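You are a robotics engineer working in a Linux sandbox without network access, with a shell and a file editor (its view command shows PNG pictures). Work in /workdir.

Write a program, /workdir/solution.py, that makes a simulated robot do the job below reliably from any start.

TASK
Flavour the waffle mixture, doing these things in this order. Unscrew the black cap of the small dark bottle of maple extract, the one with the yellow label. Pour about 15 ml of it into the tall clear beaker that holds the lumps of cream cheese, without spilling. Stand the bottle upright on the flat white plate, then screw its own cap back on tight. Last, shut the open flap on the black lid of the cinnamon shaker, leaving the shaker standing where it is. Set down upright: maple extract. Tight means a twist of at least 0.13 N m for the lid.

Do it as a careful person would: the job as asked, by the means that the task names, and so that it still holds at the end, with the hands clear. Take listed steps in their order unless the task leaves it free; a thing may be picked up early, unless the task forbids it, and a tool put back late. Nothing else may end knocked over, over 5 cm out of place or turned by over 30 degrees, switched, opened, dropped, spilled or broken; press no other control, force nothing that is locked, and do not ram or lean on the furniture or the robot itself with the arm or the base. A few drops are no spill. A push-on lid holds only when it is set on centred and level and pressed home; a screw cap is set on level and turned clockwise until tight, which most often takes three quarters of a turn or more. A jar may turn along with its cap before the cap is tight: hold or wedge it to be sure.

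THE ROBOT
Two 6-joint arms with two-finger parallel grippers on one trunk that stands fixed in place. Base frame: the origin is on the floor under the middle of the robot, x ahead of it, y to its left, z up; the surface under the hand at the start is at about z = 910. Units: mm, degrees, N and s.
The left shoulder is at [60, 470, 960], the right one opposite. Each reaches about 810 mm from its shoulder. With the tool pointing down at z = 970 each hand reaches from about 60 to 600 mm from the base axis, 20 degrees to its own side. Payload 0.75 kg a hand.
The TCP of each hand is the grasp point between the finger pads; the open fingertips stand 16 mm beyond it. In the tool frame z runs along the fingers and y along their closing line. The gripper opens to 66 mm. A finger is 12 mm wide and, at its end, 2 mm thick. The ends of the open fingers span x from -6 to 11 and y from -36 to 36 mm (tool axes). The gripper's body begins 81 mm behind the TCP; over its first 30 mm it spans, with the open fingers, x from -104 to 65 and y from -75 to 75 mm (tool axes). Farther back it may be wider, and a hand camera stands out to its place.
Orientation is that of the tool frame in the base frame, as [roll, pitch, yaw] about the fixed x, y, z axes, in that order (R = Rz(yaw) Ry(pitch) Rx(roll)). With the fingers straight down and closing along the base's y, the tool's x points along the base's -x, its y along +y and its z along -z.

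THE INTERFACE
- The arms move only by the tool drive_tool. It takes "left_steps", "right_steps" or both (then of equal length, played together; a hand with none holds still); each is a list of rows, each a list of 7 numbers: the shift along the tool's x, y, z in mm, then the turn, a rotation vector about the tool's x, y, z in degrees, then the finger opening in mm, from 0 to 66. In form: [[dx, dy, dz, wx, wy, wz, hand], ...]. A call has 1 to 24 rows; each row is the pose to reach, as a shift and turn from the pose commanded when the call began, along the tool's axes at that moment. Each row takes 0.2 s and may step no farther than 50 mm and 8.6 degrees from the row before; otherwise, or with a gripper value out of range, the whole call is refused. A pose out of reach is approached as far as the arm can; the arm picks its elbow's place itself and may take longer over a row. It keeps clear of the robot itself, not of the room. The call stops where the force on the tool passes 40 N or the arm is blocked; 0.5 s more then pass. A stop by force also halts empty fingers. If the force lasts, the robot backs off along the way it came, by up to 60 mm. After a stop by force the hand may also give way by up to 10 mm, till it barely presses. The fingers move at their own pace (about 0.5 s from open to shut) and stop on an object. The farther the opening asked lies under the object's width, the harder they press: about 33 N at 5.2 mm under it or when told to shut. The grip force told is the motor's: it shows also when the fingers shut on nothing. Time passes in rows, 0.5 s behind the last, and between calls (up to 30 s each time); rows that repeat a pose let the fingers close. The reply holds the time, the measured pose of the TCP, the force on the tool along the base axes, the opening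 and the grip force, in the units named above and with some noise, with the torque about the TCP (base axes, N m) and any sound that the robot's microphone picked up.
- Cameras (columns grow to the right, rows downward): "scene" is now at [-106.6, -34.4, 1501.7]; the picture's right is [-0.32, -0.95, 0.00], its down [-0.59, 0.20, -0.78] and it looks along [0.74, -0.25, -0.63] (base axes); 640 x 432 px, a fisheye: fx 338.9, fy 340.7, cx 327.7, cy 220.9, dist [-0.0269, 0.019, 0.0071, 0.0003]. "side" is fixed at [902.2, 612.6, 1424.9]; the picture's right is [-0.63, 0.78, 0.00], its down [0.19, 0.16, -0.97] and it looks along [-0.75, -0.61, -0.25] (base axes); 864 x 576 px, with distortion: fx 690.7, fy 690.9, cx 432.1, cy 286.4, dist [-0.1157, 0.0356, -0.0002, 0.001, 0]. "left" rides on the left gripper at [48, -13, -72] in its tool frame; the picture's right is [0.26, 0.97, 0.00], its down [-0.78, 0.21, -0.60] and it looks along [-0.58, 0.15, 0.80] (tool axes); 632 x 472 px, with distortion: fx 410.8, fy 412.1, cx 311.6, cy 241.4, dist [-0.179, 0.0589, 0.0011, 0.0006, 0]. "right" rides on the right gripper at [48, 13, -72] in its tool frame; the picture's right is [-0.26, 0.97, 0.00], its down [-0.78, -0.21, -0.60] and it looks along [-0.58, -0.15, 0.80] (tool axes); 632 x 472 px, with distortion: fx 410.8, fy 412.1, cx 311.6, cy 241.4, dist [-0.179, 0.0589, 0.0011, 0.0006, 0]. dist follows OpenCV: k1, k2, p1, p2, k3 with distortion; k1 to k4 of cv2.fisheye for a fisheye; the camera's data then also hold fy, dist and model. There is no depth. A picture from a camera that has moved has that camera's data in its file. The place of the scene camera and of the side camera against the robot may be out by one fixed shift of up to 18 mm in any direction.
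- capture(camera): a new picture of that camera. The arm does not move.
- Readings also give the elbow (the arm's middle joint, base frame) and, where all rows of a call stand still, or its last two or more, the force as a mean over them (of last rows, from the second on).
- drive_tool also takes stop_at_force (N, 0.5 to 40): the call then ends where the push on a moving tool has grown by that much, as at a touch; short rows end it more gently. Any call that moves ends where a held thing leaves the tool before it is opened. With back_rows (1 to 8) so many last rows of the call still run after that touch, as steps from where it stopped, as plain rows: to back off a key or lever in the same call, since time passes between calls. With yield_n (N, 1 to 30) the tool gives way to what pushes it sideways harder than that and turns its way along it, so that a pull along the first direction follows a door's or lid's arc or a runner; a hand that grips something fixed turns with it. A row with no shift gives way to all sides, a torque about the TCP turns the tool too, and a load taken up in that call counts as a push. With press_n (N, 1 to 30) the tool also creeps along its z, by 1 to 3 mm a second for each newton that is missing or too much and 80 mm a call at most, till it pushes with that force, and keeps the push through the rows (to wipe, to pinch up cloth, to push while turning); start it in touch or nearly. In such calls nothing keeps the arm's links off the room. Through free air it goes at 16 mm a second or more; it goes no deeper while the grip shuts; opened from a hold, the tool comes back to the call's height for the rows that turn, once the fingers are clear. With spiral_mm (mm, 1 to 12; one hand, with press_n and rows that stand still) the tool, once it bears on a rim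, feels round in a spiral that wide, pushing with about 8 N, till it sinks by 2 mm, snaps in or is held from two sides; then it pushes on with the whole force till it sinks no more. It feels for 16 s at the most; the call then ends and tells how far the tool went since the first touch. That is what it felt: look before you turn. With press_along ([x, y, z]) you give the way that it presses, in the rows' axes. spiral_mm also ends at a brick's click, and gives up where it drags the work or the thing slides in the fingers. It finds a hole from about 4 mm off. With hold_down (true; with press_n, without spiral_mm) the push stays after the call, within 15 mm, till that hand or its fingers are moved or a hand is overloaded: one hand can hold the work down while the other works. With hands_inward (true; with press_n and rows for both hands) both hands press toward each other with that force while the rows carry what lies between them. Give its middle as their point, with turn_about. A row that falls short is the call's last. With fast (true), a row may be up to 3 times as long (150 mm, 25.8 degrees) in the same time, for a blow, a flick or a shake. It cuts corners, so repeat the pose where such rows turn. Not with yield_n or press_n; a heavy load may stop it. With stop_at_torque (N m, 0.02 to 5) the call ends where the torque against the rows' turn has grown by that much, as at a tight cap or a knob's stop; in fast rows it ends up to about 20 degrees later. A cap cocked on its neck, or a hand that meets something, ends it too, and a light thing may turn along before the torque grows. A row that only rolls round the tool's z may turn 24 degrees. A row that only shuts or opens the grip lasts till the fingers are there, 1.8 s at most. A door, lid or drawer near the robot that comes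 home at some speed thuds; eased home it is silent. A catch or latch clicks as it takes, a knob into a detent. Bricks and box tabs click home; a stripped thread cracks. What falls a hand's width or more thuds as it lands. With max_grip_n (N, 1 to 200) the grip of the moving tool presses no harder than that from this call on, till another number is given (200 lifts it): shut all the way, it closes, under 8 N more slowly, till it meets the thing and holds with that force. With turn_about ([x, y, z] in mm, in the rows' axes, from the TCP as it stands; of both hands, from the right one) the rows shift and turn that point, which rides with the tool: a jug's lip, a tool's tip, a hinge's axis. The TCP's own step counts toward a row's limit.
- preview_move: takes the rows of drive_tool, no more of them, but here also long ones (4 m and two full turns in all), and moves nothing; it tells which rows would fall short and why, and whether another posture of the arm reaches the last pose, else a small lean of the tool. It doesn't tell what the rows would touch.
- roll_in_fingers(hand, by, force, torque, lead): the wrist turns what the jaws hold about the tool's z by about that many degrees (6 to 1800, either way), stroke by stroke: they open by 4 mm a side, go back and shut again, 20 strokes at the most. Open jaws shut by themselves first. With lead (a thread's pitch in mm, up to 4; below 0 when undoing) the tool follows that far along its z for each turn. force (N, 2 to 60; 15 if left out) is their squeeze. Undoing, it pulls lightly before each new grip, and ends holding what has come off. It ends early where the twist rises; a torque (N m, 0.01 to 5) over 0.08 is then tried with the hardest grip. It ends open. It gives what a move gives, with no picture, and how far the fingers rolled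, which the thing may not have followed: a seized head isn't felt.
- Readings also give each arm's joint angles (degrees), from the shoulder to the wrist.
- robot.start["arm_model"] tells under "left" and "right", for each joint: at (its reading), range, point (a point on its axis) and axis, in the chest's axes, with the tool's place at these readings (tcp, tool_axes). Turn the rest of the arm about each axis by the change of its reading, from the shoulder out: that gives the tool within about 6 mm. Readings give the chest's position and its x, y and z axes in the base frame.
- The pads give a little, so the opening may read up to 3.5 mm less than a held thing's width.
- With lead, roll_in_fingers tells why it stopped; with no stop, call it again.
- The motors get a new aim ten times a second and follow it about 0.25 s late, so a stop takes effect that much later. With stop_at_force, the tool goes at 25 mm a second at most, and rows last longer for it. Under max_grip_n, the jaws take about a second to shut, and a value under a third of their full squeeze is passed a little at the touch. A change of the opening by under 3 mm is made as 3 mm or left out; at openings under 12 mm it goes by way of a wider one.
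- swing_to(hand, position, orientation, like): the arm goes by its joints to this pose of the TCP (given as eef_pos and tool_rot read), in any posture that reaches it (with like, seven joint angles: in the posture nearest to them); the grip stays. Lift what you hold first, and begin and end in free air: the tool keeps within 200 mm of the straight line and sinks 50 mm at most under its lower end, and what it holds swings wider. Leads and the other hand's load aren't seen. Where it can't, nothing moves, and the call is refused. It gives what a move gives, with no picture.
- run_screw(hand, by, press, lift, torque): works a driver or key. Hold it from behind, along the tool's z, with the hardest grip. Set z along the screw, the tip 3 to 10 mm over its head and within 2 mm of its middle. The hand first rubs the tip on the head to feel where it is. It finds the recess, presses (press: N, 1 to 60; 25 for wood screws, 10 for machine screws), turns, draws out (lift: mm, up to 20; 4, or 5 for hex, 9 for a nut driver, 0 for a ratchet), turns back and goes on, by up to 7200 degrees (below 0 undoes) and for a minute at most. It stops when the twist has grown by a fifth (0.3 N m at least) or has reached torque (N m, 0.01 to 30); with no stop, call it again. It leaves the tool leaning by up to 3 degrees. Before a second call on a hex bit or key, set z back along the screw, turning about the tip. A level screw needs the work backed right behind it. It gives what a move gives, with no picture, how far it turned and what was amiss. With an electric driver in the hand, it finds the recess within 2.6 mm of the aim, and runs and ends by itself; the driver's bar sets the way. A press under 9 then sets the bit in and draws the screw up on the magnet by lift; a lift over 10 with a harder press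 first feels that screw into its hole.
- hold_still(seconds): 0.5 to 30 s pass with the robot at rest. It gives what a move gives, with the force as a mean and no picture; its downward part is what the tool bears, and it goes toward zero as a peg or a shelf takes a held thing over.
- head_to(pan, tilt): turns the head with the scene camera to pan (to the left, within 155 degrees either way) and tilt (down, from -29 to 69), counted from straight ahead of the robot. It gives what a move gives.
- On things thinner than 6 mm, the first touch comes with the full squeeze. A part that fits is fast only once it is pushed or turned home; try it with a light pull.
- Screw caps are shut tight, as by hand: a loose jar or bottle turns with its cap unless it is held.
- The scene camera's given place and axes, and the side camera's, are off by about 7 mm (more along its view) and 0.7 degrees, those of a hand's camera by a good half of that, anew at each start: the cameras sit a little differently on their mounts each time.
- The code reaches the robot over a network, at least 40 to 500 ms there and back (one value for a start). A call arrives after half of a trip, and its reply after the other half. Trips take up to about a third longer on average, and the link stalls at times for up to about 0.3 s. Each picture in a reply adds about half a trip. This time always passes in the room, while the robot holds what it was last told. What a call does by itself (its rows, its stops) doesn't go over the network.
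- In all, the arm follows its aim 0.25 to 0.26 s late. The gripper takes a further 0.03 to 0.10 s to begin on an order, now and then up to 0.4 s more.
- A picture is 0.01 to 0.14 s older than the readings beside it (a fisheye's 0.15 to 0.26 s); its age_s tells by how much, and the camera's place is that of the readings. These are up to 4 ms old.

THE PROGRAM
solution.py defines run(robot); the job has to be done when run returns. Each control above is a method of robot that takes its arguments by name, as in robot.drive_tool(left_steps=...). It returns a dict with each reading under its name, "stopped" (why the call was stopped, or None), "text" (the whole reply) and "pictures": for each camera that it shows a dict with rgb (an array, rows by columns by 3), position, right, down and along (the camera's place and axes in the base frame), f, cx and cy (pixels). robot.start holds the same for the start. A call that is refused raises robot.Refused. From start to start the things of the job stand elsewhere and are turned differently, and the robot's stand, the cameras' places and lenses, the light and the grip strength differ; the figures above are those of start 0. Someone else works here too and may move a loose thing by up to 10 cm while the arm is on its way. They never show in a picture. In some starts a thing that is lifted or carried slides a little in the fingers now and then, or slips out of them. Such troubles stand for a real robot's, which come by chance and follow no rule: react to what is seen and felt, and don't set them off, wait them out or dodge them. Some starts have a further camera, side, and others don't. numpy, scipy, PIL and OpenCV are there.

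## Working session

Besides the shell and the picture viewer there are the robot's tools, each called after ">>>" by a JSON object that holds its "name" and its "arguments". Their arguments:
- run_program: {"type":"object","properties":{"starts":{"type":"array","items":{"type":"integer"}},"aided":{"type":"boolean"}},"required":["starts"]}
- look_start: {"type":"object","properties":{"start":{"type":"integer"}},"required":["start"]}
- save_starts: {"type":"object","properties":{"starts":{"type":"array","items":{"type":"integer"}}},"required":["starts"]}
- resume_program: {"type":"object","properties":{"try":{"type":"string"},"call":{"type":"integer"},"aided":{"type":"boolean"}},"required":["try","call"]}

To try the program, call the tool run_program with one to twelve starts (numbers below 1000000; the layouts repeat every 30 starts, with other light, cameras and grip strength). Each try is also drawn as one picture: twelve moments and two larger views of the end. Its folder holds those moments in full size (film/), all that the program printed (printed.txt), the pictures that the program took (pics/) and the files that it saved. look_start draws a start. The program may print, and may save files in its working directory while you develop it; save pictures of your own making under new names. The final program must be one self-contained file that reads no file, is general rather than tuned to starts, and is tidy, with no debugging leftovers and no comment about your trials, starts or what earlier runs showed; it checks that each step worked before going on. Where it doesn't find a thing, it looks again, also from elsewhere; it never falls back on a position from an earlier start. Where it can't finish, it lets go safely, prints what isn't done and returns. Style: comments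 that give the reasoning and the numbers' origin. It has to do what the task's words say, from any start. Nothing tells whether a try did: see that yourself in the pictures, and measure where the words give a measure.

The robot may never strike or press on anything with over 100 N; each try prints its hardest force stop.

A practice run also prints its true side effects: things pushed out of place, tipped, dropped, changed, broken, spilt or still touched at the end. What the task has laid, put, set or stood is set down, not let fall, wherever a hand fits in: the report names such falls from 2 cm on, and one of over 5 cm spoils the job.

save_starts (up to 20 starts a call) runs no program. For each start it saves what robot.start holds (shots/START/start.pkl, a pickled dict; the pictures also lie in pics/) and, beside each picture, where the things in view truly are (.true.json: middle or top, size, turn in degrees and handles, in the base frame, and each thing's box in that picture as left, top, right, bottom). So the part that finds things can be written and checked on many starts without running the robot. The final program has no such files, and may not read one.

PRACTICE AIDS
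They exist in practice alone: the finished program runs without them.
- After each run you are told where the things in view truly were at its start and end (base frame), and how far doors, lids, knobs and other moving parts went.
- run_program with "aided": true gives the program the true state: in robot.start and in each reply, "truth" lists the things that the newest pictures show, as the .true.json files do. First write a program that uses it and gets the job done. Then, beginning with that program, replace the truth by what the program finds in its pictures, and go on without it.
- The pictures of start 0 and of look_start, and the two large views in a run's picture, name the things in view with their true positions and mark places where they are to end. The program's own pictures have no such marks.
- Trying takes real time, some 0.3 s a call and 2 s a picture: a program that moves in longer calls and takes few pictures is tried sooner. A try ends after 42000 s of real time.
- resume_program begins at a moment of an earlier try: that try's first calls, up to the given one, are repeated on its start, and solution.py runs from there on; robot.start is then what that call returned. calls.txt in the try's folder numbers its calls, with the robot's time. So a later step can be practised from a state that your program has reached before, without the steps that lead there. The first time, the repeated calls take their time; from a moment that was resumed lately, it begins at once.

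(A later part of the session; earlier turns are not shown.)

```bash
cd /workdir; ls; wc -l src/*; cat src/a_head.py src/b_vision.py
```

```text
dev
m1.png
m2.png
pics
runs
shots
solution.py
src
src_bak_1845
start0
tab.py
   74 src/a_head.py
  347 src/b_vision.py
  342 src/c_arm.py
  357 src/d_job.py
  105 src/e_pour.py
  192 src/f_cap.py
   48 src/g_flap.py
   38 src/h_run.py
 1503 total
"""Flavour the waffle mixture with maple extract.

The right hand lifts the bottle and brings it to the left one, which holds it while the cap is
unscrewed and then pours, watched by the right hand's camera. The right hand takes the open
bottle back, stands it on the plate and screws the cap on. The left hand shuts the shaker's flap.

Units are mm, degrees and newtons; places are in the robot's base frame.
"""
import itertools
import math

import cv2
import numpy as np
from scipy.spatial.transform import Rotation

UP = np.array([0.0, 0.0, 1.0])
COUNTER = 910.0  # height of the work top, as given


class Trouble(Exception):
    """A step has failed in a way that trying again has not mended."""


class Slipped(Trouble):
    """What a hand held has left its fingers."""


# ---------------------------------------------------------------------------------- geometry

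def norm(v):
    return float(np.linalg.norm(v))


def unit(v):
    v = np.asarray(v, float)
    return v / (np.linalg.norm(v, axis=-1, keepdims=True) + 1e-12)


def flat(v):
    return np.array([v[0], v[1], 0.0])


def at_height(p, z):
    return np.array([p[0], p[1], z], float)


def heading(azimuth):
    return np.array([math.cos(math.radians(azimuth)), math.sin(math.radians(azimuth)), 0.0])


def bearing(v):
    return math.degrees(math.atan2(v[1], v[0]))


def matrix(rotation_vector):
    return Rotation.from_rotvec(rotation_vector, degrees=True).as_matrix()


def vector(rotation_matrix):
    return Rotation.from_matrix(rotation_matrix).as_rotvec(degrees=True)


def between(a, b):
    """The shortest rotation that takes direction a to direction b."""
    return Rotation.align_vectors([b], [a])[0].as_matrix()


def aim(azimuth, pitch, roll=0.0):
    """Tool axes with the fingers toward azimuth, pitch under the horizon; at roll 0 they close
    level and the camera is underneath."""
    z = heading(azimuth) * math.cos(math.radians(pitch)) - UP * math.sin(math.radians(pitch))
    y = heading(azimuth + 90)
    return np.column_stack([np.cross(y, z), y, z]) @ matrix(UP * roll)


# ------------------------------------------------------------------------------------ vision
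# Every thing of the job is a body of revolution. It is found by laying its outline over the
# picture and asking each piece of the outline for the kind of edge that belongs there.

DARK, YELLOW, TAN, GREY, GLASSY, WHITE = range(6)  # what lies on the inner side of an edge


class Shape:
    """profile: (radius, height, edge kind of the stretch that begins there), from the foot up.
    rings: (radius, height, kind, side, arc), level circles whose inner side is above (-1), below
    (1) or toward the axis (0), seen within arc degrees of their nearest point.
    filling: rates what lies inside the outline, from 0 to 1."""

    def __init__(self, profile, rings=(), step=2.5, filling=None):
        self.profile = np.array([p[:2] for p in profile], float).reshape(-1, 2)
        self.kinds = [p[2] for p in profile]
        self.rings, self.step, self.filling = rings, step, filling
        self.middle = max([p[1] for p in list(profile) + list(rings)]) / 2
        self.known = {}

    def outline(self, out, up):
        """Points, outward directions and kinds of the edges seen from (out, 0, up)."""
        key = (round(math.degrees(math.atan2(up - self.middle, out))),
               round(20 * math.log(math.hypot(out, up - self.middle))))
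            self.known[key] = self.trace(np.array([max(out, 1.0), 0.0, up]))

    def trace(self, eye):
        parts = []

        def add(radius, height, angle, tangent, outward, kind):
            """tangent and outward are given as (radial, around, up)."""
            radius, height, angle = np.broadcast_arrays(radius, height, angle)
            c, s = np.cos(angle), np.sin(angle)
            turned = [np.column_stack([v[0] * c - v[1] * s, v[0] * s + v[1] * c, v[2] + 0 * c])
                      for v in (tangent, outward)]
            parts.append((np.column_stack([radius * c, radius * s, height]), *turned,
                          np.full(len(c), kind)))

        def around(radius):
            return np.linspace(-np.pi, np.pi, 2 * int(np.pi * radius / self.step), endpoint=False)

        runs = np.diff(self.profile, axis=0)
        normals = unit(runs[:, ::-1] * [1, -1])
        for i, (run, normal) in enumerate(zip(runs, normals)):
            radius, height = self.profile[i]
            if self.kinds[i] is None:
                continue
            # A cone's limb lies where its normal is square to the line of sight.
            grazing = normal[0] * radius + normal[1] * (height - eye[2])
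            if abs(grazing) < abs(normal[0] * eye[0]):
                count = max(1, int(norm(run) / self.step))
                along = (np.arange(count) + 0.5) / count
                for side in (-1, 1):
                    add(radius + along * run[0], height + along * run[1],
                        side * math.acos(grazing / (normal[0] * eye[0])),
                        (run[0], 0, run[1]), (normal[0], 0, normal[1]), self.kinds[i])
            # A convex corner shows where only one of its two faces looks at the eye.
            if i and runs[i - 1, 0] * run[1] > runs[i - 1, 1] * run[0]:
                angle = around(radius)
                before, after = (n[0] * (eye[0] * np.cos(angle) - radius) + n[1] * (eye[2] - height)
                                 for n in (normals[i - 1], normal))
                mean = normals[i - 1] + normal
                add(radius, height, angle[before * after < 0], (0, 1, 0), (mean[0], 0, mean[1]),
                    self.kinds[i])
        limbs = sum(len(part[0]) for part in parts)
        for radius, height, kind, side, arc in self.rings:
            angle = around(radius)
            add(radius, height, angle[np.abs(angle) <= math.radians(arc)], (0, 1, 0),
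                (1 - abs(side), 0, side), kind)

        points, tangents, outward, kinds = map(np.concatenate, zip(*parts))
        sight = unit(eye - points)
        across = unit(np.cross(tangents, sight))
        across *= np.sign((across * outward).sum(1))[:, None]
        painted = np.arange(len(points)) >= limbs
        seen = np.ones(len(points), bool)
        if len(self.profile):  # drop edges that have the body itself before or behind them
            ray = points[:, None] + sight[:, None] * np.arange(-90, 90, 1.5)[:, None]
            heights = self.profile[:, 1] + 1e-6 * np.arange(len(self.profile))
            wall = np.interp(ray[..., 2], heights, self.profile[:, 0], left=0, right=0)
            inside = np.hypot(ray[..., 0], ray[..., 1]) < wall - 0.4
            seen = ~inside[:, 61:].any(1) & (painted | ~inside.any(1))
        return points[seen], across[seen], kinds[seen]


def ring(radius, height, angles):
    return np.array([heading(a) * radius + UP * height for a in angles])


def middle_of(values):
    """The median along the last axis, with unseen values counted as low."""
    return np.median(np.nan_to_num(values, nan=-9), -1)


def ramp(value, bad, good):
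    return np.clip((value - bad) / (good - bad), 0.1, 1)


def holds_cheese(view, place):
    """Pale, slightly warm lumps fill the lowest 40 mm of the beaker, over its cold grey foot.
    The wooden board is far warmer than either."""
    lumps = place(np.vstack([ring(12, 28, range(0, 360, 60)), ring(18, 22, (-50, 0, 50))]))
    foot = place(ring(41, 4, range(-60, 61, 20)))
    warmth = np.nan_to_num(view.at(view.warmth, lumps))
    warmer = middle_of(warmth) + middle_of(-view.at(view.warmth, foot))
    beside = np.nan_to_num(view.at(view.warmth, place(ring(60, 0, range(-105, 106, 15)))))
    return (ramp(warmer, 0, 0.04) * ramp(np.sort(warmth)[..., -3], 0.2, 0.14)
            * ramp((beside < 0.08).mean(-1), 0.4, 0.9)
            * ramp(middle_of(view.at(view.light, lumps)), 0.25, 0.45))


def is_plate(view, place):
    """The plate is pale all over, and its near rim casts a shadow, which a paper does not."""
    face = place(np.vstack([ring(35, 8, range(0, 360, 45)), ring(70, 15, range(0, 360, 20))]))
    pale = (view.at(view.light, face) > 0.7) & (view.at(view.warmth, face) < 0.08)
    rim, under = (view.at(view.light, place(ring(radius, 19, range(-50, 51, 10)))) for radius in (76, 91))
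    return ramp(pale.mean(-1), 0, 0.7) * ramp(middle_of(1 - under / (rim + 0.01)), 0, 0.12)


# Sizes are measured from pictures of the things themselves.
BOTTLE_RADIUS, BOTTLE_HEIGHT, CAPPED_HEIGHT, CAP_HEIGHT = 20.0, 91.0, 94.0, 18.0
GLASS = [(0, 0, DARK), (17.6, 0, DARK), (20.1, 2.5, DARK), (20.1, 6.3, YELLOW), (20.1, 55.2, DARK),
         (18.7, 61.6, DARK), (15.1, 65.6, DARK), (11.9, 69.5, DARK), (8.5, 74, DARK)]
LABEL = [(20.1, 6.3, YELLOW, -1, 65), (20.1, 55.2, YELLOW, 1, 65)]
CAPPED = Shape(GLASS + [(8.5, 76.3, DARK), (11.3, 76.3, DARK), (11.3, 93, DARK), (10.3, 94, DARK),
                        (0, 94, None)], LABEL)
UNCAPPED = Shape(GLASS + [(8.5, 91, DARK), (0, 91, None)], LABEL + [(20.1, 55.2, DARK, -1, 80)], 1.5)
LABELLED = Shape([(20.1, 6.3, YELLOW), (20.1, 55.2, None)], LABEL)  # shows among black fingers too
CAP = Shape([(0, 0, DARK), (11.3, 0, DARK), (11.3, 16.8, DARK), (10.3, 17.8, DARK), (0, 17.8, None)],
            step=1.5)
CAP_TOP = Shape([], [(10.8, CAP_HEIGHT, DARK, 0, 180)], 1.5)  # darker than the cap's wall and the fingers
BEAKER_RADIUS, BEAKER_HEIGHT = 58.0, 190.0  # with the spout
BEAKER = Shape([(36.4, 26, GLASSY), (44, 118, None)], [(51.2, 1, GREY, 0, 110)], 4, holds_cheese)
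PLATE_RADIUS, PLATE_HEIGHT, PLATE_FLOOR = 85.0, 20.0, 7.0
PLATE = Shape([], [(83.5, 19, WHITE, 0, 180)], 6, is_plate)
PLATE_RIM = Shape([], PLATE.rings, 4)
SHAKER_RADIUS, SHAKER_HEIGHT, FLAP_LENGTH = 31.0, 131.0, 33.0
SHAKER = Shape([(0, 0, TAN), (30.5, 2, TAN), (30.5, 98, None), (31, 106, DARK), (31, 130, DARK),
                (0, 130, None)], [(31, 106, DARK, -1, 65)], step=4)
LID = Shape([(0, -24, DARK), (31, -24, DARK), (31, 0, DARK), (0, 0, None)])  # from its top down
# A finger's outline, as seen from its hand's camera: the far edge, the tip and the outer near
# edge. Each is two ends in tool axes, with y counted outward from the pad, and its outer side.
FINGER = [((-1.5, 0.2, 14), (-14.9, 3.8, -24), (-1, 0, 0)), ((1, 0, 16), (7, 0, 16), (0, 0, 1)),
          ((9.5, 3.1, 14), (16.2, 17.2, -19), (0, 1, 0))]


class Found:
    def __init__(self, foot, axis, score):
        self.foot, self.axis, self.score = foot, axis, score

    def point(self, height):
        return self.foot + self.axis * height


class View:
    """One picture with its camera, and a map for each kind of edge."""

    def __init__(self, picture):
        self.camera = picture
        self.eye = np.array(picture["position"], float)
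        self.axes = np.array([picture[k] for k in ("right", "down", "along")], float)
        self.focal = float(picture["f"])
        # Colours count relative to the brightest third of the picture, which is the pale
        # counter or wall: that takes out the exposure and the colour cast.
        rgb = cv2.GaussianBlur(np.asarray(picture["rgb"], np.float32), (0, 0), 0.7)
        sparse = rgb[::4, ::4].reshape(-1, 3)
        pale = sparse[sparse.min(1) >= np.percentile(sparse.min(1), 70)]
        self.rgb = rgb / np.maximum(np.median(pale, axis=0), 20)
        r, g, b = cv2.split(self.rgb)
        self.light, self.warmth = self.rgb.mean(2), (r - b) / (r + b + 0.3)
        # Faint edges are sought among pale things alone, or any cord would outshine them.
        faint = np.where(self.light > 0.3, np.log(self.light + 0.05), np.nan).astype(np.float32)
        # Each map is scaled so that a plain edge of its kind is a step of about 1.
        self.maps = {DARK: -2.5 * np.sqrt(np.minimum(self.rgb.max(2), 1) + 0.03),
                     YELLOW: 12 * np.maximum((g - b) / (g + b + 0.15)
                                             - 1.2 * np.maximum(r - g, 0) / (r + g + 0.15), 0),
                     TAN: 7 * self.warmth, GREY: -8 * faint, GLASSY: -12 * faint, WHITE: 10 * faint}

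    def project(self, points):
        x, y, z = np.moveaxis((points - self.eye) @ self.axes.T, -1, 0)
        k = self.camera["dist"]
        if self.camera["model"] == "fisheye":
            radius = np.hypot(x, y) + 1e-9
            angle = np.arctan2(radius, z)
            s = angle * angle
            scale = angle * (1 + s * (k[0] + s * (k[1] + s * (k[2] + s * k[3])))) / radius
            u, v = x * scale, y * scale
        else:
            x, y = x / np.maximum(z, 1e-3), y / np.maximum(z, 1e-3)
            s = np.minimum(x * x + y * y, 2.5)
            scale = 1 + s * (k[0] + s * (k[1] + s * k[4]))
            u = x * scale + 2 * k[2] * x * y + k[3] * (s + 2 * x * x)
            v = y * scale + k[2] * (s + 2 * y * y) + 2 * k[3] * x * y
        return np.stack([self.focal * u + self.camera["cx"],
                         self.camera["fy"] * v + self.camera["cy"]], -1)

    def finger_offset(self, tcp, axes, gap):
        """How far, in tool axes, the hand's own fingers seem to be from their place; and a score."""
        points, across = [], []
        for side, line in itertools.product((-1, 1), FINGER):
            start, end, outward = np.array(line) * [1, side, 1] @ axes.T
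            points.append(tcp + side * gap / 2 * axes[:, 1] + np.linspace(start, end, 16))
            normal = unit(np.cross(end - start, self.eye - points[-1]))
            across.append(normal * np.sign(normal @ outward)[:, None])
        points = np.concatenate(points)
        across = self.lay(points, np.concatenate(across))[1]
        offset = np.zeros(3)
        for step, count, cap in ((1.5, 10, 1), (0.4, 5, 1), (0.12, 5, 9)):
            grid = offset + step * np.array(list(itertools.product(range(-count, count + 1), repeat=3)))
            strength = np.nan_to_num(self.edges(self.project(points + (grid @ axes.T)[:, None]), across[None],
                                                np.full(len(points), DARK), 3 * step + 1))
            best = np.argmax(np.clip(strength, -0.5, cap).mean(1))
            offset = grid[best]
        return offset, float((strength[best] > 0.3).mean())

    def hide_fingers(self, tcp, axes, gap):
        """Blank the hand's own fingers: two wedges that widen from the tips backward."""
        height, width = self.rgb.shape[:2]
        c = self.camera
        pixels = np.stack(np.meshgrid(np.arange(1.5, width, 4), np.arange(1.5, height, 4)), -1)
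        lens = np.array([[c["f"], 0, c["cx"]], [0, c["fy"], c["cy"]], [0, 0, 1]], float)
        plane = cv2.undistortPoints(pixels.reshape(-1, 1, 2), lens, np.array(c["dist"], float))[:, 0]
        rays = unit(np.column_stack([plane, np.ones(len(plane))])) @ self.axes @ axes
        x, y, z = ((self.eye - tcp) @ axes + rays[:, None] * np.arange(20, 125, 2)[:, None]).T
        back, out = 17 - z, np.abs(y) - gap / 2
        hit = ((back > 0) & (out > 0.1 * back - 1) & (out < 3 + 0.43 * back)
               & (x > -1 - 0.35 * back) & (x < 9 + 0.21 * back)).any(0)
        hit = cv2.dilate(hit.reshape(pixels.shape[:2]).astype(np.uint8), np.ones((3, 3)))
        hidden = cv2.resize(hit, (width, height), interpolation=cv2.INTER_NEAREST) > 0
        for image in (self.light, self.warmth, self.maps[DARK]):
            image[hidden] = np.nan

    @staticmethod
    def sample(image, pixels):
        """Values at an array of pixel places; NaN where nothing is seen."""
        places = np.clip(pixels, -9, 9999).astype(np.float32).reshape(-1, pixels.shape[-2], 2)
        values = cv2.remap(image, places, None, cv2.INTER_LINEAR, borderValue=(math.nan,) * 4)
        return values.reshape(pixels.shape[:-1] + image.shape[2:])

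    def at(self, image, points):
        return self.sample(image, self.project(points))

    def edges(self, pixels, across, kinds, width):
        """How well an edge of each point's kind lies at pixels[..., point, :]."""
        strength = np.zeros(pixels.shape[:-1], np.float32)
        for kind in np.unique(kinds):
            here = pixels[..., kinds == kind, :]
            step = across[..., kinds == kind, :] * width
            strength[..., kinds == kind] = (self.sample(self.maps[kind], here - step)
                                            - self.sample(self.maps[kind], here + step))
        return strength

    def lay(self, points, outward):
        pixels = self.project(points)
        return pixels, unit(self.project(points + 0.1 * outward) - pixels)

    def rate(self, shape, place, strength, kinds):
        """One score in 0..1: every kind of edge has to be there, and enough of it in sight."""
        score = 1.0
        for kind in np.unique(kinds):
            part = np.clip(strength[..., kinds == kind], -0.5, 1)
            seen = np.maximum(np.isfinite(part).sum(-1), 0.5 * part.shape[-1])
            score = score * np.maximum(np.nansum(part, -1) / seen, 0.01)
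        return score ** (1 / len(np.unique(kinds))) * (shape.filling(self, place) if shape.filling else 1)

    def frame(self, foot, axis):
        """Axes at a thing's foot: toward the eye, sideways, along its axis."""
        toward = unit(self.eye - foot - ((self.eye - foot) @ axis) * axis)
        return np.array([toward, np.cross(axis, toward), axis])

    def search(self, shape, centre, axis, reach, rise, allowed, count):
        """The best few places within reach of centre across the axis, and rise along it."""
        frame = self.frame(centre, axis)
        out, _, up = frame @ (self.eye - centre)
        pixel = math.hypot(out, up - shape.middle) / self.focal  # mm that one pixel spans
        step = max(2 * pixel, reach / 85, 1.5)
        feet, scores = [], []
        for distance in np.arange(max(out - reach, step), out + reach, step):
            angle = np.arange(-np.pi, np.pi, step / distance)
            toward = np.outer(np.cos(angle), frame[0]) + np.outer(np.sin(angle), frame[1])
            level = self.eye - up * axis - distance * toward
            keep = (np.linalg.norm(level - centre, axis=1) <= reach) & allowed(level)
            if not keep.any():
                continue
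            toward, level = toward[keep], level[keep]
            frames = np.stack([toward, np.cross(axis, toward), axis + 0 * toward], 1)
            for lift in np.linspace(-rise, rise, 2 * int(rise / max(step, 4)) + 1) if rise > step else [0]:
                points, outward, kinds = shape.outline(distance, up - lift)
                feet.append(level + lift * axis)

                def place(local):
                    return local @ frames + feet[-1][:, None]

                pixels, across = self.lay(place(points[::2]), outward[::2] @ frames)
                strength = self.edges(pixels, across, kinds[::2], max(1.6, 0.8 * step / pixel))
                scores.append(self.rate(shape, place, strength, kinds[::2]))
        if not feet:
            return []
        feet, scores, best = np.concatenate(feet), np.concatenate(scores), []
        for _ in range(count):
            best.append(feet[np.argmax(scores)])
            scores[np.linalg.norm(feet - best[-1], axis=1) < 3 * step + 2] = 0
        return best

    def fit(self, shape, foot, axis, lean, rise):
        """Move the outline onto the nearest edges. lean (degrees) and rise (mm) tell how far the
        axis and the height may plausibly be off."""
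        foot0, axis0 = foot, axis
        pixel = norm(self.eye - foot - axis * shape.middle) / self.focal
        widest, width = min(10.0, 2 + 3 / pixel), 1.4 + 0.3 / pixel
        for span in (*np.geomspace(widest, 2.5, 5), 2.5, 0):
            frame = self.frame(foot, axis)
            local, outward, kinds = shape.outline(*(frame @ (self.eye - foot))[::2])
            points = foot + local @ frame
            pixels, across = self.lay(points, outward @ frame)
            if not span:
                strength = self.edges(pixels, across, kinds, width)
                return Found(foot, axis, float(self.rate(shape, lambda p: foot + p @ frame, strength, kinds)))
            offsets = np.arange(-span, span + 0.01, 0.25)
            strength = np.nan_to_num(self.edges(pixels + offsets[:, None, None] * across, across[None],
                                                kinds, 0.8 * width))
            peak = np.argmax(strength * np.exp(-0.5 * (offsets[:, None] / span) ** 2), 0)
            weight = np.clip(strength[peak, np.arange(len(peak))], 0, 1)
            # Five small motions: three shifts and two leans about the middle.
            arm = local - [0, 0, shape.middle]
            motions = [*frame, *(np.outer(arm[:, 2], frame[i]) - np.outer(arm[:, i], axis) for i in (0, 1))]
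            slopes = np.array([((self.project(points + 0.001 * m) - pixels) * across).sum(1) / 0.001
                               for m in motions]).T
            stiffness = (2 / np.array([40, 40, rise, math.radians(lean), math.radians(lean)])) ** 2
            home = np.r_[frame @ (foot0 - foot), frame[:2] @ (axis0 - axis)]
            change = np.zeros(5)
            for scale in np.geomspace(span, 0.7, 6):
                w = weight / (1 + ((offsets[peak] - slopes @ change) / scale) ** 2)
                change = np.linalg.solve(slopes.T @ (slopes * w[:, None]) + np.diag(stiffness),
                                         slopes.T @ (w * offsets[peak]) + stiffness * home)
            middle = foot + axis * shape.middle + change[:3] @ frame
            axis = unit(axis + change[3:] @ frame[:2])
            foot = middle - axis * shape.middle

    def find(self, shape, centre, reach, axis=UP, lean=3.0, rise=12.0, allowed=lambda feet: True):
        starts = self.search(shape, np.asarray(centre, float), axis, reach, rise, allowed, 4)
        fits = [self.fit(shape, foot, axis, lean, rise or 1.0) for foot in starts]
        return max(fits, key=lambda f: f.score, default=Found(centre, axis, 0.0))
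```

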